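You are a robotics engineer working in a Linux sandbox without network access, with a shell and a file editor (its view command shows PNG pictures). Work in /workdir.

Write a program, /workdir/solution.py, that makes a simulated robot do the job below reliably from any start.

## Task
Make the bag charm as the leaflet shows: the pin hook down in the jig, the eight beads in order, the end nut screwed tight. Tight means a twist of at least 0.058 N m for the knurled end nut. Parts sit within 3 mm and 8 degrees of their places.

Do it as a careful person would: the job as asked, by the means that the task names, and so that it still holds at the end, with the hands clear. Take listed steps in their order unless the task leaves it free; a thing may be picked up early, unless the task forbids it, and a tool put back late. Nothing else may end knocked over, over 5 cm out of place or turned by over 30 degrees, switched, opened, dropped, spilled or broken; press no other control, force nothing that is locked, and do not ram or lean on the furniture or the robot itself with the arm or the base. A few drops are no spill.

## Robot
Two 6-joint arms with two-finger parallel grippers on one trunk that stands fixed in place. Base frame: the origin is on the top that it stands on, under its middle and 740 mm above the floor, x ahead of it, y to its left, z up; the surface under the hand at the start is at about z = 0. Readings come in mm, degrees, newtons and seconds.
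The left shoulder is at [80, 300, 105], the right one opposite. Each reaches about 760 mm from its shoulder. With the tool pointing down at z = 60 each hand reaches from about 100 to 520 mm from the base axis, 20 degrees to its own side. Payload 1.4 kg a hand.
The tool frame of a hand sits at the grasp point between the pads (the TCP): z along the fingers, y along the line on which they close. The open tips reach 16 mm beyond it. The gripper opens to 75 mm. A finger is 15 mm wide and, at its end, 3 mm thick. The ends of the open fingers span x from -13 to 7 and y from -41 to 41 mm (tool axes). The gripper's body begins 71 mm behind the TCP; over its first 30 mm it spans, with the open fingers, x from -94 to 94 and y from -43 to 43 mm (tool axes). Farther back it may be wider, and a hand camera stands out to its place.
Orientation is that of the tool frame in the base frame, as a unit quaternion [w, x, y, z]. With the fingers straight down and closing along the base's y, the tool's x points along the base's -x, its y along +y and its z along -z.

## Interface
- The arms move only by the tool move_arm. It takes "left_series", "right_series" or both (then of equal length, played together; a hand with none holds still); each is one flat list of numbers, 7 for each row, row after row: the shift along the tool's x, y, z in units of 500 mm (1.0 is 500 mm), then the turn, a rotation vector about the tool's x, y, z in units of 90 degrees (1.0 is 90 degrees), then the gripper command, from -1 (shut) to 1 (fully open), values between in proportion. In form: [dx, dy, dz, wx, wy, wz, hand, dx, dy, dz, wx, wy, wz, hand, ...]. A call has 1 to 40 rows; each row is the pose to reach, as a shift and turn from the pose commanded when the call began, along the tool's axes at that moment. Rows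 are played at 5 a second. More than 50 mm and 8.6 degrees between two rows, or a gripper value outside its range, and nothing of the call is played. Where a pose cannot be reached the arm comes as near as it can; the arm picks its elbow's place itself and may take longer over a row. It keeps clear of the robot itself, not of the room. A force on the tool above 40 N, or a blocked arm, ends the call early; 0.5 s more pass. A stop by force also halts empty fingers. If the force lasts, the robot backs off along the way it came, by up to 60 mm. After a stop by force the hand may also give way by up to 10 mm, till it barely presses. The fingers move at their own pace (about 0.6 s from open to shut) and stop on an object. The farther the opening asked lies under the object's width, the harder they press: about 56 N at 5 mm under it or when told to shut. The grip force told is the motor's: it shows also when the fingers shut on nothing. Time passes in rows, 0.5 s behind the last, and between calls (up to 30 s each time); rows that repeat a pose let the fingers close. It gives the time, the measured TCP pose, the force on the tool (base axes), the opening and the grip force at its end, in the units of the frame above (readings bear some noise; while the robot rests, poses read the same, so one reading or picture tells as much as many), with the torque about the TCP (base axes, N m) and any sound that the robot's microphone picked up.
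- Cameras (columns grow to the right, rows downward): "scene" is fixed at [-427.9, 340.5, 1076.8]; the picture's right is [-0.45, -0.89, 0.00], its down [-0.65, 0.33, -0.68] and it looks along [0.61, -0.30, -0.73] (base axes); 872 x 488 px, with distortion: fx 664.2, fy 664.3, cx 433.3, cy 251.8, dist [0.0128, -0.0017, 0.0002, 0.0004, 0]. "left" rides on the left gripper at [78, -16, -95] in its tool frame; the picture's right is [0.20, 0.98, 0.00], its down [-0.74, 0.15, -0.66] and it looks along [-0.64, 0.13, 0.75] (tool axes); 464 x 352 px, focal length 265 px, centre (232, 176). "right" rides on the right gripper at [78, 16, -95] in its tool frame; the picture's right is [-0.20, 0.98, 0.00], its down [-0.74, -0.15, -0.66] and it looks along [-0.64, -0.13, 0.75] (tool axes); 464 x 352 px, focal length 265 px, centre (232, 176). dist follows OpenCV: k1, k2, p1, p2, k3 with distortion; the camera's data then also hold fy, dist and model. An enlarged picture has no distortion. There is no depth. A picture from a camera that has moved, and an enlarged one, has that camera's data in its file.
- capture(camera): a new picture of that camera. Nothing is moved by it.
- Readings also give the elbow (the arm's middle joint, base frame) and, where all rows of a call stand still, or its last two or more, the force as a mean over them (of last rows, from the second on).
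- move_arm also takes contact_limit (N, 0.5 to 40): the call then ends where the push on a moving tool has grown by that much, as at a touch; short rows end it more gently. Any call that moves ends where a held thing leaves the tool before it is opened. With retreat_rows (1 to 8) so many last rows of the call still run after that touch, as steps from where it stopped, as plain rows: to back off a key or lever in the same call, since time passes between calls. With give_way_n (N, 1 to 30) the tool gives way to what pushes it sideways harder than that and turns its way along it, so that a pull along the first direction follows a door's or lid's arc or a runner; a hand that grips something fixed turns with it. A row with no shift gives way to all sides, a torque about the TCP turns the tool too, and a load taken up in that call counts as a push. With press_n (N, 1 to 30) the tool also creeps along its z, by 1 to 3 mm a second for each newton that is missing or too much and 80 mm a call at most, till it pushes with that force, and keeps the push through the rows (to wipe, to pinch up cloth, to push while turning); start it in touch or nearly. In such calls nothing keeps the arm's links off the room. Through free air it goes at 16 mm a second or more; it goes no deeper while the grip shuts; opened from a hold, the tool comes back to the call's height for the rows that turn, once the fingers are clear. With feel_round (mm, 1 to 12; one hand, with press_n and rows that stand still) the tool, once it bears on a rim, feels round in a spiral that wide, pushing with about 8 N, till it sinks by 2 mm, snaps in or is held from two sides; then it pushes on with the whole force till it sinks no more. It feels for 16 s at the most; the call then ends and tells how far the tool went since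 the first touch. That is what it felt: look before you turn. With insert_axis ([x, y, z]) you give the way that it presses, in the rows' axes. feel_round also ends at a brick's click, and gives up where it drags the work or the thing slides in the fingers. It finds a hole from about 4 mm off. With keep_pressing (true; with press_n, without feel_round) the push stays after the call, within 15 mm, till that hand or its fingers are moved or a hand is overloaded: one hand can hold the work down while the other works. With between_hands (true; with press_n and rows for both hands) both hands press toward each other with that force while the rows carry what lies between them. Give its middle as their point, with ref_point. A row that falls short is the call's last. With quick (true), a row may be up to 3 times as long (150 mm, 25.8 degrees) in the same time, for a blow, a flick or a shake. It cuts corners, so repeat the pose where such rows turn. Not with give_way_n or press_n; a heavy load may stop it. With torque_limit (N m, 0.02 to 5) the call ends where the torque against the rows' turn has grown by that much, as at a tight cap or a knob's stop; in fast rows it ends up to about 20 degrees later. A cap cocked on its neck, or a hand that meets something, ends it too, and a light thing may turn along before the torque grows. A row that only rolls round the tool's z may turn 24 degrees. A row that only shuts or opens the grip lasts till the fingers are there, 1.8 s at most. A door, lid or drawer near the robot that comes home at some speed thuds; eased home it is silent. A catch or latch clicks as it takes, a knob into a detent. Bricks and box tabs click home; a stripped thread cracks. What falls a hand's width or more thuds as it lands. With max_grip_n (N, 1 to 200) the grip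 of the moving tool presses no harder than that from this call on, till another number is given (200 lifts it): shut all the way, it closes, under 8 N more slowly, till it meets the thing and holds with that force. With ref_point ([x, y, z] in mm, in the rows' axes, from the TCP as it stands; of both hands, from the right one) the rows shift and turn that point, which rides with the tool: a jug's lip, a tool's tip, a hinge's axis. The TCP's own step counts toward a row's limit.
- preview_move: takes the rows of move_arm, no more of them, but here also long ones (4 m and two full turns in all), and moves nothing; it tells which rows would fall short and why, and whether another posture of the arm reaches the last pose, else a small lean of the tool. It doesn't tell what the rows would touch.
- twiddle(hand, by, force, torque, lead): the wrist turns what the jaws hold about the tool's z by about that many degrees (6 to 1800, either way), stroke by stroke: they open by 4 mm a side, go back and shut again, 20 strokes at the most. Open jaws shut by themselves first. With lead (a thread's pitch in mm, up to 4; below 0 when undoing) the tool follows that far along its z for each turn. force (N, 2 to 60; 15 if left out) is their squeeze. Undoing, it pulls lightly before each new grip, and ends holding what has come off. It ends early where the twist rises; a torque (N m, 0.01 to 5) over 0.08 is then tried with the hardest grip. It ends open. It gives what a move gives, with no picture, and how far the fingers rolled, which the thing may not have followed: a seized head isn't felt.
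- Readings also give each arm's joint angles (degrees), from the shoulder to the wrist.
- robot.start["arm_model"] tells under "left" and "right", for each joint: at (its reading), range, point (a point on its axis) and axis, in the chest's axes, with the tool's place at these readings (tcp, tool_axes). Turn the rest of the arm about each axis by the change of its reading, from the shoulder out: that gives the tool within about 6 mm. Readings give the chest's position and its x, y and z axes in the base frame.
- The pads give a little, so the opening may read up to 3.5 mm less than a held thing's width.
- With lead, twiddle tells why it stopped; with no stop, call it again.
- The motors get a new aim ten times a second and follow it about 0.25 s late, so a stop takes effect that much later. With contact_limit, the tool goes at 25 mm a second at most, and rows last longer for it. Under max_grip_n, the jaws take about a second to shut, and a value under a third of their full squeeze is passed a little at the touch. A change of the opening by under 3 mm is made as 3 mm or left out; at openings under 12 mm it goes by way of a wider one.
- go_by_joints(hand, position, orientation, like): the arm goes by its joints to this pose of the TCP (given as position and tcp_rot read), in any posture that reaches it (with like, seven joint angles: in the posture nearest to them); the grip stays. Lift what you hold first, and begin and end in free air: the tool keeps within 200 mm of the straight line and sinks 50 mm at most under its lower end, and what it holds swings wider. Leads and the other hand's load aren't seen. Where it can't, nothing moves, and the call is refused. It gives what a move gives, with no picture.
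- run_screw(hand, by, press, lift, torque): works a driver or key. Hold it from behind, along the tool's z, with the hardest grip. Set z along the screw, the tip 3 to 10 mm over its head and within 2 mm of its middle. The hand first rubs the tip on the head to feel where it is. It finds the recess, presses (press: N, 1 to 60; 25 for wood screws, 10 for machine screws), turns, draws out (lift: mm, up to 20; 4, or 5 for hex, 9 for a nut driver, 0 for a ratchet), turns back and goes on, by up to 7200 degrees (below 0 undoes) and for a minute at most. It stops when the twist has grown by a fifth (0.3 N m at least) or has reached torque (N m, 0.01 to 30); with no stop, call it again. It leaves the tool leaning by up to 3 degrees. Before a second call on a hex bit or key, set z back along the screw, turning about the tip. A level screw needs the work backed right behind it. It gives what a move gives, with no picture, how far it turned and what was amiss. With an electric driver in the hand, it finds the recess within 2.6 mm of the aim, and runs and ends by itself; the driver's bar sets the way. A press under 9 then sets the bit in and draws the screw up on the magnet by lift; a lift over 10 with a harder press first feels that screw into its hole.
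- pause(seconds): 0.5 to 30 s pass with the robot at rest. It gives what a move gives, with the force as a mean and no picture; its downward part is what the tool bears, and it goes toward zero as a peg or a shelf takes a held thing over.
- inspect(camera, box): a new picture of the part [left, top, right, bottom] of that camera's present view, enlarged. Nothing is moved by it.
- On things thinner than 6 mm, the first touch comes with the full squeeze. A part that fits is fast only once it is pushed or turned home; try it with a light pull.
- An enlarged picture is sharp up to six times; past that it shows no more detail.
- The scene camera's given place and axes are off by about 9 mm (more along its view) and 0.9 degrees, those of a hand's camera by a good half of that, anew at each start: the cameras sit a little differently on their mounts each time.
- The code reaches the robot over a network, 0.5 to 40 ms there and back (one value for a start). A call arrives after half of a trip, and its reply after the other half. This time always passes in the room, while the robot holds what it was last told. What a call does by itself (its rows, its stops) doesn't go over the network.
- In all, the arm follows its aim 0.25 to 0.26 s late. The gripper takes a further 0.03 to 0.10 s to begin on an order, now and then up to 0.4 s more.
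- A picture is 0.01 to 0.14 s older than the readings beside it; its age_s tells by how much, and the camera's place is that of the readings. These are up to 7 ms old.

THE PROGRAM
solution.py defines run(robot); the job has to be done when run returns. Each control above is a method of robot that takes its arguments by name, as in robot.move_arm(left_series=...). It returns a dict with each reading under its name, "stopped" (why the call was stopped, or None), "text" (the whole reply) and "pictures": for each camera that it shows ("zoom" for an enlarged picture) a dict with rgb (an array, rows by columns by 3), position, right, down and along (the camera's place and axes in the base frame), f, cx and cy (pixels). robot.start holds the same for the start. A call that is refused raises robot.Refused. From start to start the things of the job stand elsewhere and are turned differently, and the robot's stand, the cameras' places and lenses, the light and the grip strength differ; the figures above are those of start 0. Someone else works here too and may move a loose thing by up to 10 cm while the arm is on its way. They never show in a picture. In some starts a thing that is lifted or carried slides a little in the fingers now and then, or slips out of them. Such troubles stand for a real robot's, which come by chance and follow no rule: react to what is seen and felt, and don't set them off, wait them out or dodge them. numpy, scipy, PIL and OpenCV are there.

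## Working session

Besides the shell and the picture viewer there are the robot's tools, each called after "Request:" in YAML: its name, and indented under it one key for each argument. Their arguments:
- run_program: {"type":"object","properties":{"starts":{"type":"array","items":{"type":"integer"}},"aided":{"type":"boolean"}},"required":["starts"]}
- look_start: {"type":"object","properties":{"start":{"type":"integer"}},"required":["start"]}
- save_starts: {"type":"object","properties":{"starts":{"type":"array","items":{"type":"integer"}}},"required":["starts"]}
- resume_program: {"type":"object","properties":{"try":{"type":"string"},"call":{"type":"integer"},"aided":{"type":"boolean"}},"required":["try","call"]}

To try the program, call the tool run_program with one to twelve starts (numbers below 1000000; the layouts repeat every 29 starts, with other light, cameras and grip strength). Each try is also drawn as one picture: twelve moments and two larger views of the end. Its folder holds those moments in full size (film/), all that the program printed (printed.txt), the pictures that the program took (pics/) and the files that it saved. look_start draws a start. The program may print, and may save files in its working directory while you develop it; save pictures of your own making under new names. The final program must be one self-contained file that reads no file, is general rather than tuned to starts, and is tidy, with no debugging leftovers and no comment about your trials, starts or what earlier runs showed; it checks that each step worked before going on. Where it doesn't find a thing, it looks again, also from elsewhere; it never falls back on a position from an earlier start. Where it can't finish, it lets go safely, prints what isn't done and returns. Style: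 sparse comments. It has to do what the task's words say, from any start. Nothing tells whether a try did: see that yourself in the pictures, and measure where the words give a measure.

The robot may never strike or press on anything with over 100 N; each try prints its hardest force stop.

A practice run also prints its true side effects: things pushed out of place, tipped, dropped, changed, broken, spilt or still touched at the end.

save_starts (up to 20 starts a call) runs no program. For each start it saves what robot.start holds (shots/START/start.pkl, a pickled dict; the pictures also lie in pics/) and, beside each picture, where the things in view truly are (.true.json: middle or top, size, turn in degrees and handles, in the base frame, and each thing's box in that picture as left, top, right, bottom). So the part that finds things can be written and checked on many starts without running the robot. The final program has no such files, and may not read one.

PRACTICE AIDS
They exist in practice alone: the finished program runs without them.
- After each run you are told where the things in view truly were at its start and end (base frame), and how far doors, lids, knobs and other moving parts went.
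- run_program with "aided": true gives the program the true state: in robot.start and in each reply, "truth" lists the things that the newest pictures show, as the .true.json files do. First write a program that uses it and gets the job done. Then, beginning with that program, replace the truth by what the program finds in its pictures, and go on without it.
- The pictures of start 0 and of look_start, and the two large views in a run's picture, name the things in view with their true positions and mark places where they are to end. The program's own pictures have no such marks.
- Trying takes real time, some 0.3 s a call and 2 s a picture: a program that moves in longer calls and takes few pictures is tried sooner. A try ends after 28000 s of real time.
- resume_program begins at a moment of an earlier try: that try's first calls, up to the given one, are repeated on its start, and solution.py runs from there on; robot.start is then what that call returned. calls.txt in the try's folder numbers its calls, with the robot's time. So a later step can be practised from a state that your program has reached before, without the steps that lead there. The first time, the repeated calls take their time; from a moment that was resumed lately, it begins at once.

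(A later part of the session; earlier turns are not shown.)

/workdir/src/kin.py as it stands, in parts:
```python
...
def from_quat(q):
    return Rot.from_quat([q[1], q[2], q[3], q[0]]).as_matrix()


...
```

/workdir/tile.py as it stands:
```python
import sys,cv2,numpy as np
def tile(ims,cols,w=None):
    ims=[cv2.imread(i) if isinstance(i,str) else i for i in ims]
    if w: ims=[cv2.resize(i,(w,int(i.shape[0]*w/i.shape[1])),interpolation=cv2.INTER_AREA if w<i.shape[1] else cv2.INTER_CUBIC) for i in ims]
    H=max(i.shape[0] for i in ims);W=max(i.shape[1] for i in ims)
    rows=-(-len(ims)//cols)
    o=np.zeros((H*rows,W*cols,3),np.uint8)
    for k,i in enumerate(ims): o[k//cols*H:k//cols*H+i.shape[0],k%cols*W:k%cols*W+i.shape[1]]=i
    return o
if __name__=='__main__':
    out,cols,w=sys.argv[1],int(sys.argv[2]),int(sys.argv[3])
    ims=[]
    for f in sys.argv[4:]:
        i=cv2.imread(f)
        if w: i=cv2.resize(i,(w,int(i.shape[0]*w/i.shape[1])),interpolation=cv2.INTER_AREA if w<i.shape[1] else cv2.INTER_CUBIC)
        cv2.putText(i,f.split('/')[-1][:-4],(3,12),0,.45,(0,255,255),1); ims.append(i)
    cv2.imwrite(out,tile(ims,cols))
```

View /workdir/tmp/a.png

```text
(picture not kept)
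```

```bash
cd /workdir
cat > tmp/k.py <<'E'
import sys,pickle,glob,cv2,json;sys.path.insert(0,'.');sys.path.insert(0,'src')
from tile import tile
from kin import *
np.set_printoptions(precision=2,suppress=True,linewidth=200)
L=pickle.load(open('runs/005_start6/log.pkl','rb'))['log']
for i,e in enumerate(L):
    h=e['h'];p=e['c']['pictures'][h];Rt=from_quat(e['r2'][h+'_tcp_rot']);c=Rt.T@(p['position']-e['r2'][h+'_position'])
    if abs(abs(c)-[78,16,95]).max()>1: print(i,c,e['r2'][h+'_tcp_rot'],e['r']['stopped'])
S={};M=[]
for s in range(29):
    d=pickle.load(open(f'shots/{s}/start.pkl','rb'))
    for c in ('scene','left','right'):
        p=d['pictures'][c];im=p['rgb'];T=json.load(open(f'shots/{s}/pics/000_{c}.true.json'))['things']
        if c=='right':
            Rt=from_quat(d[c+'_tcp_rot']);M.append(np.r_[Rt.T@(p['position']-d[c+'_position']),(Rt.T@np.array([p['right'],p['down'],p['along']]).T).ravel()*100])
        Lg=np.log(im+4.);a=Lg[...,0]-Lg[...,1];b=Lg[...,2]-Lg[...,1]
        m=(a>.25)&(a<.7)&(b<-.15)&(b>-.6)&(im[...,0]>50)
        if m.mean()<.08: continue
        t=np.median(Lg[m],0);S.setdefault('table abs',[]).append([t.mean(),t[0]-t[1],t[2]-t[1]])
        for th in T:
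            if 'box' not in th or th['name'] in('charm pin','sealed bead jar','cord spool'): continue
            l,u,r,bt=th['box']
            if min(r-l,bt-u)<8: continue
            w,hh=(r-l)//4,(bt-u)//4;v=np.median(Lg[u+hh:bt-hh,l+w:r-w].reshape(-1,3),0)-t
            S.setdefault(th['name'],[]).append([v.mean(),v[0]-v[1],v[2]-v[1]])
for k,v in S.items(): print('%18s'%k,len(v),*np.percentile(v,[8,50,92],axis=0).T)
print(np.mean(M,0),np.std(M,0))
E
python3 tmp/k.py
```

```text
24 [ 81.8  -17.07 -91.17] [0.146, 0.727, 0.666, -0.079] None
25 [ 82.04 -17.06 -91.  ] [0.175, -0.14, 0.975, 0.012] None
26 [ 81.97 -16.92 -91.45] [0.036, 0.707, 0.702, 0.083] None
27 [ 81.27 -17.12 -91.58] [0.12, 0.807, 0.579, -0.004] None
28 [ 81.73 -17.15 -91.22] [0.107, -0.018, 0.994, -0.031] None
29 [ 82.09 -16.84 -91.11] [0.207, -0.234, 0.95, -0.02] None
30 [ 81.83 -17.06 -91.18] [0.133, 0.598, 0.79, -0.018] None
31 [ 81.81 -17.4  -91.84] [0.221, 0.57, 0.789, -0.058] None
32 [ 82.06 -17.1  -91.63] [0.172, 0.205, 0.963, -0.041] None
33 [ 82.13 -17.14 -91.51] [0.141, -0.091, 0.986, -0.011] None
34 [ 81.79 -16.92 -91.04] [0.091, 0.634, 0.768, -0.007] None
35 [ 81.88 -16.92 -90.99] [0.062, 0.015, 0.995, 0.073] None
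36 [ 81.93 -16.6  -91.08] [0.057, -0.056, 0.995, -0.061] None
37 [ 81.99 -17.27 -91.15] [0.068, 0.675, 0.713, -0.175] None
38 [ 81.74 -17.3  -91.08] [0.034, 0.458, 0.886, -0.063] None
39 [ 81.87 -17.59 -91.23] [0.02, 0.763, 0.64, -0.088] None
40 [ 81.44 -16.83 -91.41] [0.007, 0.602, 0.789, -0.123] None
41 [ 81.96 -17.03 -91.35] [-0.028, 0.112, 0.989, -0.093] None
42 [ 81.54 -16.89 -91.18] [0.103, 0.687, 0.702, -0.157] None
43 [ 82.01 -17.   -91.36] [-0.036, 0.35, 0.934, -0.053] None
44 [ 81.85 -17.17 -91.12] [0.105, 0.381, 0.911, -0.119] None
45 [ 81.42 -17.19 -91.19] [0.08, 0.789, 0.608, 0.024] None
46 [ 82.07 -16.85 -91.29] [0.116, 0.198, 0.966, -0.116] None
47 [ 81.44 -16.93 -91.36] [0.108, 0.859, 0.499, -0.04] None
         table abs 86 [4.39 4.55 4.69] [0.32 0.37 0.41] [-0.4  -0.35 -0.3 ]
    gold disc bead 62 [-0.2   0.08  0.55] [-0.16 -0.05  0.  ] [-0.64 -0.46 -0.33]
  teal barrel bead 70 [-0.41 -0.23  0.06] [-1.27 -1.19 -0.9 ] [0.26 0.31 0.34]
  white round bead 64 [0.64 0.73 0.85] [-0.32 -0.29 -0.26] [0.2  0.25 0.28]
 large orange bead 28 [-0.    0.06  0.23] [0.31 0.41 0.45] [-0.41 -0.33 -0.22]
  purple cube bead 33 [-0.3   0.07  0.25] [0.06 0.14 0.26] [0.86 0.97 1.12]
   knurled end nut 32 [-0.18  0.41  0.78] [-0.35 -0.25 -0.18] [0.16 0.25 0.34]
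           leaflet 47 [-0.59  0.56  0.79] [-0.29 -0.26 -0.17] [0.18 0.23 0.27]
        bead board 80 [0.36 0.49 0.58] [-0.32 -0.3  -0.27] [0.25 0.29 0.32]
   pink round bead 25 [0.42 0.49 0.59] [0.05 0.1  0.13] [0.35 0.41 0.43]
          pin rest 48 [-0.05  0.26  0.48] [-0.14 -0.1  -0.05] [-0.12 -0.08  0.03]
   green cube bead 33 [-0.38  0.02  0.28] [-0.87 -0.79 -0.7 ] [-0.29 -0.2  -0.07]
 black barrel bead 20 [-0.97 -0.78 -0.53] [-0.27 -0.25 -0.23] [0.25 0.29 0.31]
[ 77.86  16.14 -94.99 -20.26 -73.85 -64.31  97.93 -15.24 -13.35   0.06 -65.68  75.41] [0.2  0.22 0.2  0.1  0.08 0.1  0.02 0.1  0.1  0.09 0.1  0.09]
```

```bash
cd /workdir; cp src/kin.py src/kin0.py
cat > src/kin.py <<'E'
"""Makes the beaded bag charm: pin into the jig, eight beads in order, end nut tight.

Lengths are in mm and angles in radians, unless a name or a call says degrees.
"""
import itertools

import cv2
import numpy as np
from scipy import ndimage
from scipy.optimize import least_squares
from scipy.spatial.transform import Rotation

SIDE = {"left": 1, "right": -1}
DOWN = np.diag([-1.0, 1.0, -1.0])
X, Y, UP = np.eye(3)
DEG = np.pi / 180


class Trouble(Exception):
    """A step did not work."""


# ---------------------------------------------------------------- geometry

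def spin(axis, angle):
    angle = np.asarray(angle, float)
    i, j = (axis + 1) % 3, (axis + 2) % 3
    R = np.zeros(angle.shape + (3, 3))
    R[..., axis, axis] = 1
    R[..., i, i] = R[..., j, j] = np.cos(angle)
    R[..., j, i] = np.sin(angle)
    R[..., i, j] = -np.sin(angle)
    return R


def norm(v):
    return np.linalg.norm(v, axis=-1)


def unit(v):
    v = np.asarray(v, float)
    return v / np.maximum(norm(v), 1e-9)[..., None]


def turn(vector):
    return Rotation.from_rotvec(vector).as_matrix()


def rotvec(R):
    return Rotation.from_matrix(R).as_rotvec()


def wrap(angle, period=2 * np.pi):
    return (angle + period / 2) % period - period / 2


def bearing(v):
    return np.arctan2(v[..., 1], v[..., 0])


def angle_between(a, b):
    return np.arccos(np.clip(np.sum(unit(a) * unit(b), -1), -1, 1))


def axes_along(z):
    """The least turn that brings the vertical to z."""
    axis = np.cross(UP, z)
    return turn((unit(axis) if norm(axis) > 1e-9 else X) * angle_between(UP, z))


def orient(heading, tilt):
    """Tool axes: the closing line level, the fingers leaning ahead by tilt."""
    return spin(2, heading) @ spin(1, -np.asarray(tilt)) @ DOWN


def grid(*ranges):
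    return [g.ravel() for g in np.meshgrid(*ranges, indexing="ij")]


# -------------------------------------------------------------- kinematics

UPPER_ARM = np.array([0, 0, 264.0])
FOREARM = np.array([245.0, 0, 60])
WRIST = np.array([0, 0, -74.0])
HAND = np.array([-44, 0, -166.3])


def shoulder(side):
    return np.array([60.0, 300.0 * SIDE[side], 105.0])


def chain(side, q):
    """Shoulder, elbow, wrist, wrist centre and TCP, and the tool's axes."""
    q = np.moveaxis(np.asarray(q, float), -1, 0)
    R = spin(2, q[0])
    points = [shoulder(side) + R @ (20 * X)]
    for pitch, link in ((q[1], UPPER_ARM), (q[2] - np.pi / 2, FOREARM), (q[3] - np.pi / 2, WRIST)):
        R = R @ spin(1, pitch)
        points.append(points[-1] + R @ link)
    R = R @ spin(0, -q[4]) @ spin(2, -q[5])
    points.append(points[-1] + R @ HAND)
    return np.stack(points, -2), R @ DOWN


def fk(side, q):
    points, R = chain(side, q)
    return points[..., 4, :], R


def ik(side, p, R):
    """Joint angles for a pose, and their least distance from a limit in degrees."""
    R = R @ DOWN
    c = p - R @ HAND - shoulder(side)
    yaw = bearing(c)
    M = spin(2, -yaw) @ R
    pitch = np.arctan2(M[..., 0, 2], M[..., 2, 2])
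    x = norm(c[..., :2]) - 20 - WRIST[2] * np.sin(pitch)
    z = c[..., 2] - WRIST[2] * np.cos(pitch)
    upper, fore = norm(UPPER_ARM), norm(FOREARM)
    stretch = (x * x + z * z - upper ** 2 - fore ** 2) / (2 * upper * fore)
    bend = np.arccos(np.clip(stretch, -1, 1))
    lean = np.arctan2(x, z) - np.arctan2(fore * np.sin(bend), upper + fore * np.cos(bend))
    elbow = bend + np.arctan2(FOREARM[2], FOREARM[0])
    q = np.stack([yaw, lean, elbow, pitch + np.pi - lean - elbow,
                  np.arcsin(np.clip(M[..., 1, 2], -1, 1)), -np.arctan2(M[..., 1, 0], M[..., 1, 1])], -1)
    return q, joint_room(q)


def joint_room(q):
    low, high = np.array([[-148, -88, 28, -88, -88, -118], [148, 118, 175, 88, 88, 118]])
    return np.minimum(q / DEG - low, high - q / DEG).min(-1)


def gravity_load(side, q):
    """Rough torque of the arm's weight about each joint, in N m."""
    points, R = chain(side, q)
    q = np.asarray(q)
    across = spin(2, q[..., 0]) @ Y
    wrist_axis = -spin(2, q[..., 0]) @ spin(1, q[..., 1:4].sum(-1) - np.pi) @ X
    axes = [across, across, across, wrist_axis, R[..., 2]]
    P = np.moveaxis(points, -2, 0)
    masses = [(1.4, (P[0] + P[1]) / 2), (1.0, (P[1] + P[2]) / 2), (0.45, (P[2] + P[3]) / 2),
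              (0.4, P[3] + R @ [0, 0, 20]), (0.6, P[3] + R @ [8, 0, 90])]
    load = [sum(m * np.sum(np.cross(c - P[min(j, 3)], -UP) * axes[j], -1) for m, c in masses[j:])
            for j in range(5)]
    return 9.81e-3 * np.stack([0 * load[0]] + load, -1)
E
cat > src/world.py <<'E'


# --------------------------------------------------------------- obstacles

LEAFLET_WIDTH, LEAFLET_LENGTH, LEAFLET_LEAN = 420.0, 297.0, 27 * DEG
CAMERA_AT = np.array([78.0, -16.0, -95.0])


def hand_spheres(side, opening):
    """The gripper as rows of x, y, z and radius in the tool's axes."""
    finger = [(13.2, (-2.5, 3.2), 2.8), (7, (-8, -2, 3.5), 3.2), (-2, (-15, -6, 3), 4),
              (-15, (-22, -10, 2), 6), (-30, (-30, -15, 0), 9), (-48, (-44, -23, -2), 13)]
    rows = [(x, s * (opening / 2 + 0.6 * r + max(0, r - 6) * 0.4), z, r)
            for z, xs, r in finger for x in xs for s in (-1, 1)]
    rows += [(x, y, -82, 22) for x in (-73, -44, -14) for y in (-24, 0, 24)]
    rows += [(-44, 0, -120, 34), (-44, 0, -166, 42), (82, -16 * SIDE[side], -100, 21),
             (50, -10 * SIDE[side], -115, 11), (15, -5 * SIDE[side], -128, 11)]
    return np.array(rows, float)


def arm_spheres(side, q, hand):
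    """Centres and radii of spheres that cover the arm; the hand's come first."""
    points, R = chain(side, q)
    centres = [points[..., 4:, :] + hand[:, :3] @ np.swapaxes(R, -1, -2)]
    radii = [hand[:, 3]]
    for link, shares, radius in ((2, (0, 0.5), 44), (1, (0, 0.2, 0.4, 0.6, 0.8), 44), (0, (0.3, 0.55, 0.8), 38)):
        a, b = points[..., link:link + 1, :], points[..., link + 1:link + 2, :]
        centres.append(a + np.array(shares)[:, None] * (b - a))
        radii.append([radius] * len(shares))
    return np.concatenate(centres, -2), np.concatenate(radii)


def to_box(points, centre, yaw, half):
    d = np.abs((points - centre) @ spin(2, yaw)) - half
    return norm(np.maximum(d, 0)) + np.minimum(d.max(-1), 0)


def to_rod(points, a, b, radius):
    along = np.clip((points - a) @ (b - a) / max((b - a) @ (b - a), 1e-9), 0, 1)
    return norm(points - a - along[..., None] * (b - a)) - radius


def to_leaflet(points, foot, yaw):
    """The leaflet's lower edge runs along its x through foot; it leans back toward its y."""
    x, y, z = np.moveaxis((points - foot) @ spin(2, yaw), -1, 0)
    d = np.stack([z * np.sin(LEAFLET_LEAN) - y * np.cos(LEAFLET_LEAN), np.abs(x) - LEAFLET_WIDTH / 2,
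                  z - LEAFLET_LENGTH * np.cos(LEAFLET_LEAN)], -1)
    return norm(np.maximum(d, 0)) + np.minimum(d.max(-1), 0)


def find_path(start, goal, clearance, margin):
    """Joint-space corners of a short way that keeps the margin, except near its ends."""
    ends = clearance(np.array([start, goal])) - 1.0

    def clear(a, b):
        q = np.linspace(a, b, int(np.abs(b - a).sum() / (3 * DEG)) + 2)
        allowed = np.minimum(ends[0] + 150 * np.abs(q - start).max(1), ends[1] + 150 * np.abs(q - goal).max(1))
        return np.all(clearance(q) >= np.minimum(margin, allowed))

    def raised(q, by):
        return np.clip(q + by * np.array([0, -1.0, 0.2, 0.3, 0, 0]), [-9, -1.2, 0.6, -1.4, -9, -9], [9, 9, 2.9, 1.4, 9, 9])

    ways = [[]]
    for by in np.array([6, 12, 20, 30, 45]) * DEG:
        ways += [[raised((start + goal) / 2, by)], [raised(start, by), raised(goal, by)]]
    rng = np.random.default_rng(0)
    for spread in np.linspace(10, 45, 300) * DEG:
        vias = np.array([start, goal]) + rng.normal(0, spread, (2, 6)) * [0.6, 1, 1, 1, 0.6, 0.6]
        vias = raised(vias, spread)
        if joint_room(vias).min() > 5:
            ways += [list(vias[:1]), list(vias[1:]), list(vias)]
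    for vias in ways:
        path = [start] + vias + [goal]
        if all(clear(a, b) for a, b in zip(path, path[1:])):
            return path
    raise Trouble("no clear way for the arm")
E
cat > src/arm.py <<'E'


# -------------------------------------------------------------------- arms

def picture_axes(picture):
    axes = np.array([picture["right"], picture["down"], picture["along"]], float).T
    return Rotation.from_matrix(axes).as_matrix()


class Arm:
    """One arm with its camera. Poses given and returned are true ones, by the calibration."""

    # joint offsets, sag per N m, camera shift, camera turn
    SPREAD = np.r_[np.array([1, 1, 1, 2.5, 2.5, 3.5]) * DEG, np.array([0.001, 0.1, 0.2, 0.6, 0.6, 0.6]) * DEG,
                   [5.0] * 3, [0.5 * DEG] * 3]

    def __init__(self, robot, side):
        self.robot, self.side = robot, side
        self.errors = np.zeros(len(self.SPREAD))
        self.reading = robot.start
        self.aim = self.read_pose()
        self.grip = self.opening
        picture = robot.start["pictures"][side]
        p, R = self.aim
        self.mount = R.T @ (picture["position"] - p), R.T @ picture_axes(picture)

    @property
    def opening(self):
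        return self.reading[self.side + "_opening"]

    def read_pose(self):
        w, *xyz = self.reading[self.side + "_tcp_rot"]
        return np.array(self.reading[self.side + "_position"]), Rotation.from_quat(xyz + [w]).as_matrix()

    def joint_error(self, q, errors=None):
        errors = self.errors if errors is None else errors
        return errors[:6] + errors[6:12] * gravity_load(self.side, q)

    def true_joints(self, p, R):
        q = ik(self.side, p, R)[0]
        return q + self.joint_error(q)

    @property
    def joints(self):
        return self.true_joints(*self.read_pose())

    @property
    def pose(self):
        return fk(self.side, self.joints)

    @property
    def aimed_pose(self):
        return fk(self.side, self.true_joints(*self.aim))

    def reach(self, p, R):
        """True joint angles for a pose, and the room that the motors have left there."""
        q = ik(self.side, p, R)[0]
        return q, np.minimum(joint_room(q - self.errors[:6]), joint_room(q) + 2)

    def camera_in_tool(self, errors=None):
        errors = self.errors if errors is None else errors
        return self.mount[0] + errors[12:15], self.mount[1] @ turn(errors[15:18])

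    def camera_pose(self, read_joints, errors=None):
        p, R = fk(self.side, read_joints + self.joint_error(read_joints, errors))
        shift, axes = self.camera_in_tool(errors)
        return p + R @ shift, R @ axes

    def picture_joints(self, picture):
        R = picture_axes(picture) @ self.mount[1].T
        return ik(self.side, picture["position"] - R @ self.mount[0], R)[0]

    def play(self, joints, grips=None, **options):
        """Plays true joint angles as rows; gives why the call stopped, or None."""
        points, axes = fk(self.side, joints - self.joint_error(joints))
        grips = np.broadcast_to(self.grip if grips is None else grips, len(joints))
        for first in range(0, len(joints), 40):
            part = slice(first, first + 40)
            p, R = self.aim
            rows = np.c_[(points[part] - p) @ R / 500, rotvec(R.T @ axes[part]) / (np.pi / 2),
                         np.clip(grips[part] / 37.5 - 1, -1, 1)]
            self.reading = self.robot.move_arm(**{self.side + "_series": rows.ravel().tolist()}, **options)
            self.aim, self.grip = (points[part][-1], axes[part][-1]), grips[part][-1]
            p, R = self.read_pose()
            strayed = norm(p - self.aim[0]) > 8 or norm(rotvec(R.T @ self.aim[1])) > 3 * DEG
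            if self.reading["stopped"] or strayed:
                self.aim = p, R
                return self.reading["stopped"] or "the arm fell short"
        return None

    def pace(self, joints, step):
        """Rows along a finely sampled way: even steps, eased at both ends."""
        points, axes = fk(self.side, joints)
        turns = norm(rotvec(np.swapaxes(axes[:-1], 1, 2) @ axes[1:]))
        cost = np.maximum(norm(np.diff(points, axis=0)) / step, turns / min(7.5 * DEG, step * 0.5 * DEG))
        cost = np.r_[0, np.cumsum(cost + 1e-9)]
        count = int(np.ceil(cost[-1])) + 1
        speed = np.ones(count)
        speed[[0, -1]] = 0.5
        at = np.cumsum(speed) / speed.sum() * cost[-1]
        return np.stack([np.interp(at, cost, j) for j in joints.T], 1)

    def follow(self, corners, step=36.0, grip=None):
        corners = [self.true_joints(*self.aim)] + list(corners)
        fine = np.concatenate([np.linspace(a, b, 40) for a, b in zip(corners, corners[1:])])
        return self.play(self.pace(fine, step), grip)

    def line(self, p, R=None, step=12.0, grip=None, **options):
        """Moves the aim straight to a pose."""
        p0, R0 = self.aimed_pose
        share = np.linspace(0, 1, 30)[:, None]
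        swing = np.zeros(3) if R is None else rotvec(R0.T @ R)
        joints, room = self.reach(p0 + share * (p - p0), R0 @ turn(share * swing))
        if room.min() < min(0, room[0] - 0.5):
            raise Trouble("a pose is out of reach")
        return self.play(self.pace(joints, step), grip, **options)

    def shift(self, by, swing=(0, 0, 0), **options):
        p, R = self.aimed_pose
        return self.line(p + by, turn(swing) @ R, **options)

    def set_grip(self, opening, **options):
        return self.play(np.array([self.true_joints(*self.aim)] * 2), opening, **options)
E
cat > src/vision.py <<'E'


# ---------------------------------------------------------------- pictures

# log(red / green) and log(blue / green), less those of the table top
TINTS = {"table": (0, 0), "grey": (-0.29, 0.26), "wood": (-0.12, -0.17), "gold": (-0.05, -0.5),
         "orange": (0.41, -0.33), "teal": (-1.1, 0.31), "purple": (0.14, 0.97), "pink": (0.1, 0.41),
         "green": (-0.79, -0.2)}


def log_colours(rgb):
    """Brightness and two colour ratios, as logarithms."""
    r, g, b = np.moveaxis(np.log(np.asarray(rgb, np.float32) + 4), -1, 0)
    return np.stack([(r + g + b) / 3, r - g, b - g], -1)


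def table_colour(rgb):
    colours = log_colours(cv2.blur(rgb, (3, 3))[::2, ::2]).reshape(-1, 3)
    middle = np.array([4.55, 0.37, -0.35])
    for spread in (0.2, 0.12, 0.08):
        near = (norm(colours[:, 1:] - middle[1:]) < spread) & (colours[:, 0] > 3.8)
        if near.mean() < 0.04:
            return None
        middle = np.median(colours[near], 0)
    return middle


def sample(image, uv):
    """Values at picture positions, where pixel centres lie at halves."""
    at = (np.reshape(uv, (-1, 2)) - 0.5).astype(np.float32)
    rows = -(-len(at) // 1000)
    padded = np.resize(at, (rows, 1000, 2))
    values = cv2.remap(image, padded, None, cv2.INTER_LINEAR, borderMode=cv2.BORDER_REPLICATE)
    return values.reshape(rows * 1000, -1)[:len(at)].reshape(np.shape(uv)[:-1] + image.shape[2:])


class FixedCamera:
    SPREAD = np.r_[[9.0] * 3, [0.8 * DEG] * 3]
    side = "scene"

    def __init__(self, picture):
        self.errors = np.zeros(6)
        self.given = np.array(picture["position"]), picture_axes(picture)

    def picture_joints(self, picture):
        return np.zeros(6)

    def camera_pose(self, joints, errors=None):
        errors = self.errors if errors is None else errors
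        batch = np.shape(joints)[:-1]
        return (np.broadcast_to(self.given[0] + errors[:3], batch + (3,)),
                np.broadcast_to(self.given[1] @ turn(errors[3:]), batch + (3, 3)))


class View:
    """A picture, with the pose of its camera by the present calibration."""

    def __init__(self, camera, picture, table):
        self.camera, self.table = camera, table
        self.rgb = np.ascontiguousarray(picture["rgb"])
        self.f, self.centre = picture["f"], np.array([picture["cx"], picture["cy"]])
        self.size = np.array(self.rgb.shape[1::-1])
        self.joints = camera.picture_joints(picture)
        self.update()

    def update(self):
        self.eye, self.axes = self.camera.camera_pose(self.joints)

    def colours(self, blur=0.7):
        return log_colours(cv2.GaussianBlur(self.rgb.astype(np.float32), (0, 0), blur)) - self.table.astype(np.float32)

    def depth(self, points):
        return (points - self.eye) @ self.axes[:, 2]

    def project(self, points):
        v = (points - self.eye) @ self.axes
        return v[..., :2] / np.maximum(v[..., 2:], 1.0) * self.f + self.centre

    def inside(self, uv, border=0):
        return np.all((uv > border) & (uv < self.size - border), -1)

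    def ray(self, uv):
        v = (np.asarray(uv) - self.centre) / self.f
        return unit(v @ self.axes[:, :2].T + self.axes[:, 2])

    def on_level(self, uv, z):
        ray = self.ray(uv)
        return self.eye + ray * ((z - self.eye[2]) / np.minimum(ray[..., 2], -1e-3))[..., None]


def is_tint(colours, name, within):
    return norm(colours[..., 1:] - np.array(TINTS[name], np.float32)) < within


def find_leaflet(views, around=None):
    """Place and yaw of the leaflet's lower edge: printed paper with table before and beside it."""
    slope = np.array([0, np.sin(LEAFLET_LEAN), np.cos(LEAFLET_LEAN)])
    half = LEAFLET_WIDTH / 2
    x, up = grid(np.linspace(8 - half, half - 8, 11), [6, 40, 90, 150, 210, 260, 290])
    sheet = x[:, None] * X + up[:, None] * slope
    edge = np.array([x * X - 9 * Y for x in np.linspace(5 - half, half - 5, 24)])
    sides = np.array([s * (half + 9) * X + up * slope for s in (-1, 1) for up in np.linspace(0, 150, 10)])
    maps = []
    for view in views:
        colours = view.colours()
        table = is_tint(colours, "table", 0.15) & (colours[..., 0] > -0.7)
        paper = is_tint(colours, "grey", 0.16) & (colours[..., 0] > 0.35)
        ink = cv2.morphologyEx(colours[..., 0], cv2.MORPH_BLACKHAT, np.ones((9, 9))) > 0.25
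        printed = np.minimum(cv2.blur((ink * cv2.blur(paper * 1.0, (9, 9))).astype(np.float32), (31, 31)) * 40, 1)
        maps.append(((paper * (0.3 + printed) - 1.5 * table).astype(np.float32),
                     (table - 0.7 * paper).astype(np.float32)))

    def scores(x, y, yaw):
        feet, axes = np.stack([x, y, 0 * x], -1)[:, None], np.swapaxes(spin(2, yaw), 1, 2)
        total = 0
        for view, (inner, outer) in zip(views, maps):
            for points, image, weight in ((sheet, inner, 2.0), (edge, outer, 1.0), (sides, outer, 0.7)):
                uv = view.project(feet + points @ axes)
                total = total + weight * (sample(image, uv) * view.inside(uv)).mean(1)
        return total

    def best(x, y, yaw, count):
        found = np.concatenate([scores(x[i:i + 4000], y[i:i + 4000], yaw[i:i + 4000]) for i in range(0, len(x), 4000)])
        return [(found[i], x[i], y[i], yaw[i]) for i in np.argsort(-found)[:count]]

    def polish(guess):
        for step in (8, 4, 2):
            dx, dy, dyaw = grid(*[np.arange(-2, 3) * step] * 3)
            guess = best(guess[1] + dx, guess[2] + dy, guess[3] + dyaw / half, 1)[0]
        return guess

    if around is None:
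        x, y, yaw = grid(np.arange(100, 750, 20.0), np.arange(-500, 520, 20.0), np.arange(-200, 25, 7.5) * DEG)
        facing = np.abs(wrap(np.arctan2(y, x - 200) - yaw - np.pi / 2)) < 70 * DEG
        guesses = best(x[facing], y[facing], yaw[facing], 12)
    else:
        dx, dy, dyaw = grid(*[np.arange(-3, 4) * 10.0] * 3)
        guesses = best(around[0][0] + dx, around[0][1] + dy, around[1] + dyaw / half, 3)
    score, x, y, yaw = max(map(polish, guesses))
    return (np.array([x, y, 0.0]), yaw), score
E
cat > build.sh <<'E'
#!/bin/bash
# build.sh out extra...
out=$1; shift
cat $(for m in kin world arm vision shapes calib scene job; do [ -f src/$m.py ] && echo src/$m.py; done) "$@" > $out
E
chmod +x build.sh; ./build.sh tmp/lib.py
cat > tmp/k.py <<'E'
import sys,pickle,json,time,types;sys.path.insert(0,'.');sys.path.insert(0,'tmp')
from tile import tile
from lib import *
ims=[]
for s in range(29):
    d=pickle.load(open(f'shots/{s}/start.pkl','rb'));rb=types.SimpleNamespace(start=d)
    cams={h:Arm(rb,h) for h in SIDE};cams['scene']=FixedCamera(d['pictures']['scene'])
    tc={c:table_colour(d['pictures'][c]['rgb']) for c in cams}
    V=[View(cams[c],d['pictures'][c],tc[c]) for c in ('scene',) if tc[c] is not None]
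    t=time.time();(foot,yaw),sc=find_leaflet(V)
    T=[t for t in json.load(open(f'shots/{s}/pics/000_scene.true.json'))['things'] if t['name']=='leaflet']
    e=''
    if T: e=(((foot-(np.array(T[0]['centre'])*[1,1,0]-spin(2,T[0]['yaw']*DEG)@Y*96.5))@spin(2,yaw)).round(),round(yaw/DEG-T[0]['yaw']))
    print(s,foot[:2],round(yaw/DEG),round(float(sc),2),e,round(time.time()-t,1),[c for c in tc if tc[c] is None],cams['left'].mount[0].round(),cams['right'].mount[0].round())
E
python3 tmp/k.py
```

```text
0 [326. 222.] -53 2.4 (array([-4.,  7.,  0.]), -1) 0.3 [] [ 78. -16. -95.] [ 78.  16. -95.]
1 [422.  60.] -97 3.21 (array([-11.,  26.,   0.]), 1) 0.3 [] [ 78. -16. -95.] [ 78.  16. -95.]
2 [510.   6.] -84 3.29 (array([15., 10.,  0.]), 0) 0.3 [] [ 78. -16. -95.] [ 78.  16. -95.]
3 [536. 254.] -104 2.81 (array([ 34., -16.,   0.]), 1) 0.3 [] [ 78. -16. -95.] [ 77.  16. -95.]
4 [516. 146.] -91 2.74 (array([19., -1.,  0.]), 0) 0.3 [] [ 77. -16. -95.] [ 78.  16. -95.]
5 [540.  90.] -106 2.88  0.3 [] [ 78. -16. -95.] [ 78.  16. -95.]
6 [478.  52.] -89 2.66  0.3 [] [ 82. -17. -91.] [ 78.  16. -95.]
7 [ 490. -114.] -97 3.16  0.3 [] [ 78. -16. -95.] [ 78.  16. -95.]
8 [ 482. -202.] -95 2.54 (array([-8., 28.,  0.]), -1) 0.3 [] [ 78. -16. -95.] [ 78.  16. -95.]
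9 [482.  68.] -92 3.09  0.3 [] [ 78. -16. -95.] [ 78.  16. -95.]
10 [522.  48.] -86 2.79  0.3 [] [ 78. -16. -94.] [ 78.  16. -95.]
11 [416. 240.] -16 1.96 (array([ 4., -2.,  0.]), 0) 0.3 [] [ 78. -16. -94.] [ 78.  16. -95.]
12 [452.  28.] -92 3.01  0.3 [] [ 78. -17. -95.] [ 78.  16. -95.]
13 [576. 124.] -79 3.04 (array([-39.,  16.,   0.]), -2) 0.3 [] [ 78. -16. -95.] [ 78.  16. -95.]
14 [488.  96.] -87 2.94  0.3 [] [ 78. -16. -95.] [ 78.  16. -95.]
15 [536. 236.] -91 2.75 (array([-19., -16.,   0.]), -2) 0.3 [] [ 78. -16. -95.] [ 78.  16. -95.]
16 [ 480. -110.] -100 2.96 (array([-14.,  24.,   0.]), -1) 0.3 [] [ 78. -16. -95.] [ 78.  16. -95.]
17 [536. 136.] -89 2.97  0.3 [] [ 78. -16. -94.] [ 78.  16. -95.]
18 [552. 118.] -86 3.19 (array([1., 3., 0.]), 0) 0.3 [] [ 78. -16. -95.] [ 78.  16. -95.]
19 [570. 192.] -94 3.05 (array([-47.,  13.,   0.]), 0) 0.3 [] [ 78. -16. -94.] [ 78.  16. -95.]
20 [490. 312.] -96 2.66 (array([-60.,  -6.,   0.]), -1) 0.3 [] [ 78. -16. -95.] [ 78.  16. -94.]
21 [562.  62.] -105 2.91  0.3 [] [ 78. -17. -94.] [ 78.  17. -95.]
22 [532. 110.] -84 3.07 (array([-30.,  -2.,   0.]), 0) 0.3 [] [ 78. -16. -95.] [ 78.  16. -95.]
23 [526. -16.] -88 2.6  0.3 [] [ 78. -16. -95.] [ 78.  16. -95.]
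24 [540. -42.] -47 3.31 (array([ 5., 12.,  0.]), 1) 0.3 [] [ 78. -16. -95.] [ 78.  16. -95.]
25 [572. 106.] -81 2.54 (array([26., 14.,  0.]), 2) 0.3 [] [ 78. -16. -95.] [ 77.  16. -95.]
26 [512.  76.] -90 3.1 (array([  8., -12.,   0.]), -2) 0.3 [] [ 78. -16. -95.] [ 78.  16. -95.]
27 [566.  76.] -94 3.09  0.3 [] [ 78. -17. -95.] [ 78.  17. -95.]
28 [438. 166.] -93 2.75 (array([-73.,   8.,   0.]), 1) 0.3 [] [ 78. -16. -95.] [ 78.  16. -95.]
```

```bash
cd /workdir; cat >> src/vision.py <<'E'


def paint_spheres(view, centres, radii):
    """Marks the pixels that these spheres cover."""
    mask = np.zeros(view.rgb.shape[:2], np.uint8)
    for centre, radius, depth in zip(centres, radii, view.depth(centres)):
        if depth > radius + 25:
            ball = centre + radius * unit(np.array(list(itertools.product((-1, 0, 1), repeat=3))))
            cv2.fillConvexPoly(mask, cv2.convexHull(view.project(ball).astype(np.int32)), 1)
    return mask > 0


def paint_hull(view, points):
    mask = np.zeros(view.rgb.shape[:2], np.uint8)
    points = points[view.depth(points) > 20]
    if len(points) > 2:
        cv2.fillConvexPoly(mask, cv2.convexHull(view.project(points).astype(np.int32)), 1)
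    return mask > 0


def leaflet_points(foot, yaw, border=0.0):
    x, up = grid(np.linspace(-1, 1, 9) * (LEAFLET_WIDTH / 2 + border), np.linspace(0, LEAFLET_LENGTH + border, 7))
    return foot + np.c_[x, up * np.sin(LEAFLET_LEAN), up * np.cos(LEAFLET_LEAN)] @ spin(2, yaw).T


# tint, tolerance, least brightness and radius of the beads that stand out by colour
BLOBS = {"teal": ("teal", 0.55, -1.3, 9.5), "purple": ("purple", 0.42, -1.3, 11.0), "orange": ("orange", 0.24, -0.7, 12.8),
         "pink": ("pink", 0.19, -0.2, 10.3), "green": ("green", 0.38, -1.0, 11.0), "white": ("grey", 0.17, 0.25, 10.3),
         "gold": ("gold", 0.23, -0.2, 8.5)}


def colour_blobs(view, hidden):
    """Bead-sized round patches of each bead colour: kind and picture position."""
    colours = view.colours()
    found = []
    for kind, (tint, within, dimmest, radius) in BLOBS.items():
        mask = is_tint(colours, tint, within) & (colours[..., 0] > dimmest)
        for outline in cv2.findContours(mask.astype(np.uint8), cv2.RETR_EXTERNAL, cv2.CHAIN_APPROX_NONE)[0]:
            moments = cv2.moments(cv2.convexHull(outline))
            if moments["m00"] < 12 or cv2.contourArea(outline) < 0.6 * moments["m00"]:
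                continue
            uv = np.array([moments["m10"], moments["m01"]]) / moments["m00"] + 0.5
            place, ray = view.on_level(uv, 10), view.ray(uv)
            expected = radius * view.f / view.depth(place) / np.sqrt(ray @ view.axes[:, 2])
            size = (np.sqrt(moments["m00"] / np.pi) + 0.5) / expected
            spread = np.linalg.eigvalsh([[moments["mu20"], moments["mu11"]], [moments["mu11"], moments["mu02"]]])
            if (ray[2] < -0.3 and 0.62 < size < 1.35 and spread[1] < 3.5 * spread[0]
                    and view.inside(uv, expected) and not hidden[int(uv[1]), int(uv[0])]):
                found.append((kind, uv, size))
    return found
E
cat > src/scene.py <<'E'


# --------------------------------------------------------------- the bench

class Bench:
    """The cameras, the arms and what is known of the things on the table."""

    def __init__(self, robot):
        self.robot = robot
        self.arms = {side: Arm(robot, side) for side in SIDE}
        self.scene = FixedCamera(robot.start["pictures"]["scene"])
        self.cameras = [self.scene] + list(self.arms.values())
        self.tables = {}
        for camera in self.cameras:
            self.note_table(camera, robot.start["pictures"][camera.side]["rgb"])
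        self.leaflet, self.leaflet_doubt = None, 70.0

    def other(self, arm):
        return self.arms["left" if arm.side == "right" else "right"]

    def note_table(self, camera, rgb):
        colour = table_colour(rgb)
        if colour is not None:
            self.tables.setdefault(camera.side, []).append(colour)

    def make_view(self, camera, picture):
        seen = self.tables.get(camera.side) or sum(self.tables.values(), [])
        view = View(camera, picture, np.median(seen, 0))
        view.arms = [arm_spheres(side, arm.joints, hand_spheres(side, arm.opening)) for side, arm in self.arms.items()]
        return view

    def capture(self, camera):
        picture = self.robot.capture(camera=camera.side)["pictures"][camera.side]
        self.note_table(camera, picture["rgb"])
        return self.make_view(camera, picture)

    def zoom(self, camera, uv, factor):
        size = np.array(self.robot.start["pictures"][camera.side]["rgb"].shape[1::-1])
        half = size / (2 * np.clip(factor, 1, 6))
        uv = np.clip(uv, half, size - half)
        box = np.r_[uv - half, uv + half].round(2).tolist()
        return self.make_view(camera, self.robot.inspect(camera=camera.side, box=box)["pictures"]["zoom"])

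    def hidden(self, view):
        """The pixels in which the robot or the leaflet may show."""
        mask = paint_hull(view, leaflet_points(*self.leaflet, self.leaflet_doubt / 2))
        for centres, radii in view.arms:
            mask |= paint_spheres(view, centres, radii)
        return mask

    def distance(self, points):
        """From points to the nearest thing that is not an arm."""
        foot, yaw = self.leaflet
        slide = spin(2, yaw) @ X * self.leaflet_doubt
        d = [to_leaflet(points, foot + s * slide, yaw) - self.leaflet_doubt / 4 for s in (-1, 1)]
        d += [to_rod(points, 0 * UP, 40 * UP, 52), to_rod(points, 0 * UP, np.array([-90.0, 0, 700]), 36)]
        d += [to_rod(points, shoulder(side) * [1, 1, 0], shoulder(side), 48) for side in SIDE]
        d += [points[..., 2] - 45]
        return np.min(d, 0)

    def clearance(self, arm, q, opening=None):
        hand = hand_spheres(arm.side, arm.grip if opening is None else opening)
        centres, radii = arm_spheres(arm.side, q, hand)
        other = self.other(arm)
        theirs, their_radii = arm_spheres(other.side, other.joints, hand_spheres(other.side, other.grip))
        big = their_radii > 8
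        apart = norm(centres[..., radii > 8, None, :] - theirs[big]) - their_radii[big] - radii[radii > 8, None]
        own = norm(centres[..., :len(hand), None, :] - centres[..., None, -3:, :]) - radii[-3:] - hand[:, 3:]
        room = (self.distance(centres[..., :-3, :]) - radii[:-3]).min(-1)
        return np.minimum(room, np.minimum(apart.min((-1, -2)) - 15, own.min((-1, -2))))

    def travel(self, arm, q, margin=25.0, **options):
        path = find_path(arm.joints, q, lambda qs: self.clearance(arm, qs), margin)
        return arm.follow(path[1:], **options)

    def polar_pose(self, arm, inward, radius, height, swing, tilt):
        """Joints for a pose given about the shoulder (degrees), drawn in until it is clear; or None."""
        direction = -SIDE[arm.side] * inward * DEG
        radii = np.arange(radius, 130, -20.0)
        points = shoulder(arm.side) * [1, 1, 0] + radii[:, None] * (spin(2, direction) @ X) + height * UP
        q, room = arm.reach(points, orient(direction - SIDE[arm.side] * swing * DEG, tilt * DEG))
        good = np.flatnonzero((room > 4) & (self.clearance(arm, q) > 25))
        return q[good[0]] if len(good) else None

    def park(self, arm, directions=(-60, -80, -30, 0, 30, 60)):
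        for inward in directions:
            q = self.polar_pose(arm, inward, 190, 190, 0, 15)
            if q is not None:
                return self.travel(arm, q)


SURVEY = [(-25, 200, 190, 0, 12), (15, 200, 190, 0, 12), (55, 200, 190, 0, 12), (95, 200, 190, 10, 15),
          (85, 300, 160, -55, 15), (65, 340, 180, 45, 22), (50, 400, 200, -10, 28), (25, 300, 130, 55, 25),
          (5, 380, 170, -10, 20), (-5, 330, 130, 75, 10)]
E
cat > src/exp3.py <<'E'


import pickle, time
def run(robot):
    b=Bench(robot); log=[]; out=open('out.txt','w')
    def keep(tag,v,**k):
        log.append(dict(tag=tag,side=v.camera.side,png=cv2.imencode('.png',v.rgb)[1],f=v.f,centre=v.centre,joints=v.joints,table=v.table,arms=v.arms,**k)); return v
    b.leaflet,_=find_leaflet([b.make_view(b.scene,robot.start['pictures']['scene'])])
    for arm in b.arms.values(): print('park',b.park(arm),file=out)
    keep('scene',b.zoom(b.scene,(436,244),1))
    for u,v in itertools.product((145,436,727),(81,244,407)): keep('tile',b.zoom(b.scene,(u,v),2.7))
    truth={}
    for arm in b.arms.values():
        for i,spec in enumerate(SURVEY):
            q=b.polar_pose(arm,*spec)
            if q is None: print(arm.side,spec,'none',file=out); continue
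            t=time.time()
            why=b.travel(arm,q)
            v=keep('survey',b.capture(arm),n=i,aim=q)
            blobs=colour_blobs(v,b.hidden(v))
            for kind,uv,size in blobs:
                if kind in ('gold',) and i%3: continue
                if norm(v.on_level(uv,10)-v.eye)<480: keep('blob',b.zoom(arm,uv,6),kind=kind,n=i)
            print(arm.side,spec,why,len(blobs),round(time.time()-t,1),file=out)
            if i==2:
                for o in (75,40,0):
                    arm.set_grip(o)
                    for s in ((-1,1) if o else (0,)):
                        p,R=arm.pose; keep('finger',b.zoom(arm,v.project(p+R@[3,s*o/2,10]),4),opening=arm.opening,s=s)
                arm.set_grip(75)
        if arm.side=='right':
            q=b.polar_pose(arm,50,380,190,0,30); b.travel(arm,q); p0=arm.read_pose()[0]; a0=arm.aim[0]
            for ax in np.eye(3):
                for st in (.5,.5,.5,1,1,-.5,-.5,-1,-2,2,-1):
                    arm.shift(ax*st); print('step',ax*st,(arm.read_pose()[0]-p0).round(1),(arm.aim[0]-a0).round(1),file=out)
        b.park(arm)
    pickle.dump(dict(log=log,start=robot.start),open('log.pkl','wb'))
E
./build.sh solution.py src/exp3.py; python3 -m py_compile solution.py
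```

```text
(no output)
```

Request:
run_program:
  starts: [0,26]
  aided: true

```text
start 0: the program ran to its end; ended at 111 s after 167 calls; force stops 0; side effects: none; picture: runs/007_start0/film.png
truly, at the start (base frame, mm): charm pin middle [513.0, -126.0, 22.0], turned 42.0 degrees; gold disc bead middle [297.0, 64.0, 5.0], turned 33.0 degrees; teal barrel bead middle [367.0, -44.0, 10.0], turned 24.0 degrees; white round bead middle [341.0, 99.0, 9.0], turned -124.0 degrees; large orange bead middle [261.0, 36.0, 12.0], turned 29.0 degrees; white round bead middle [153.0, -82.0, 9.0], turned 107.0 degrees; purple cube bead middle [248.0, 176.0, 9.0], turned -154.0 degrees; teal barrel bead middle [287.0, -13.0, 10.0], turned 165.0 degrees; gold disc bead middle [379.0, -306.0, 5.0], turned 104.0 degrees; knurled end nut middle [142.0, -144.0, 8.0], turned 174.0 degrees; leaflet middle [399.0, 274.0, 133.0], turned -52.0 degrees; bead board middle [385.0, -166.0, 8.0], turned -45.0 degrees; pink round bead middle [407.0, -145.0, 19.0], turned -45.0 degrees; pin rest middle [516.0, -128.0, 13.0], turned -48.0 degrees; sealed bead jar middle [276.0, 544.0, 40.0], turned -36.0 degrees; green cube bead middle [99.0, 163.0, 19.0], turned -45.0 degrees
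truly, at the end (base frame, mm): charm pin middle [513.0, -126.0, 22.0], turned 42.0 degrees; gold disc bead middle [297.0, 64.0, 5.0], turned 33.0 degrees; teal barrel bead middle [367.0, -44.0, 10.0], turned 24.0 degrees; white round bead middle [341.0, 99.0, 9.0], turned -124.0 degrees; large orange bead middle [261.0, 36.0, 12.0], turned 29.0 degrees; white round bead middle [153.0, -82.0, 9.0], turned 107.0 degrees; purple cube bead middle [248.0, 176.0, 9.0], turned -154.0 degrees; teal barrel bead middle [287.0, -13.0, 10.0], turned 165.0 degrees; gold disc bead middle [379.0, -306.0, 5.0], turned 104.0 degrees; knurled end nut middle [142.0, -144.0, 8.0], turned 174.0 degrees; sealed bead jar middle [276.0, 544.0, 40.0], turned -36.0 degrees; sealed bead jar middle [226.0, 622.0, 40.0], turned -45.0 degrees; leaflet middle [399.0, 274.0, 133.0], turned -52.0 degrees; green cube bead middle [99.0, 163.0, 19.0], turned -45.0 degrees; bead board middle [117.0, 103.0, 8.0], turned -45.0 degrees; black barrel bead middle [95.0, 81.0, 20.0], turned -45.0 degrees

start 26: the program ran to its end; ended at 115 s after 165 calls; force stops 0; side effects: none; picture: runs/007_start26/film.png
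truly, at the start (base frame, mm): charm pin middle [455.0, -217.0, 22.0], turned 21.0 degrees; gold disc bead middle [205.0, 202.0, 5.0], turned 47.0 degrees; teal barrel bead middle [218.0, 10.0, 10.0], turned -47.0 degrees; white round bead middle [406.0, 14.0, 9.0], turned -140.0 degrees; white round bead middle [177.0, -61.0, 9.0], turned -65.0 degrees; purple cube bead middle [335.0, 59.0, 9.0], turned -32.0 degrees; teal barrel bead middle [448.0, -15.0, 10.0], turned 121.0 degrees; gold disc bead middle [194.0, -178.0, 5.0], turned 177.0 degrees; knurled end nut middle [371.0, -304.0, 7.0], turned -1.0 degrees; green cube bead middle [335.0, 245.0, 19.0], turned -90.0 degrees; pin rest middle [457.0, -220.0, 13.0], turned -69.0 degrees; bead board middle [314.0, -209.0, 8.0], turned -87.0 degrees; bead board middle [305.0, 190.0, 8.0], turned -90.0 degrees; black barrel bead middle [275.0, 190.0, 20.0], turned -90.0 degrees; leaflet middle [620.0, 87.0, 133.0], turned -88.0 degrees; sealed bead jar middle [730.0, 390.0, 40.0], turned -81.0 degrees
truly, at the end (base frame, mm): charm pin middle [455.0, -217.0, 22.0], turned 21.0 degrees; gold disc bead middle [205.0, 202.0, 5.0], turned 47.0 degrees; teal barrel bead middle [218.0, 10.0, 10.0], turned -47.0 degrees; white round bead middle [406.0, 14.0, 9.0], turned -140.0 degrees; large orange bead middle [339.0, -127.0, 22.0], turned -39.0 degrees; white round bead middle [177.0, -61.0, 9.0], turned -65.0 degrees; purple cube bead middle [335.0, 59.0, 9.0], turned -32.0 degrees; teal barrel bead middle [448.0, -15.0, 10.0], turned 121.0 degrees; gold disc bead middle [194.0, -178.0, 5.0], turned 177.0 degrees; knurled end nut middle [371.0, -304.0, 7.0], turned -1.0 degrees; green cube bead middle [335.0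, 245.0, 19.0], turned -90.0 degrees; black barrel bead middle [275.0, 190.0, 20.0], turned -90.0 degrees; bead board middle [314.0, -209.0, 8.0], turned -87.0 degrees; pink round bead middle [344.0, -207.0, 19.0], turned -87.0 degrees; bead board middle [305.0, 190.0, 8.0], turned -90.0 degrees; pin rest middle [457.0, -220.0, 13.0], turned -69.0 degrees
```

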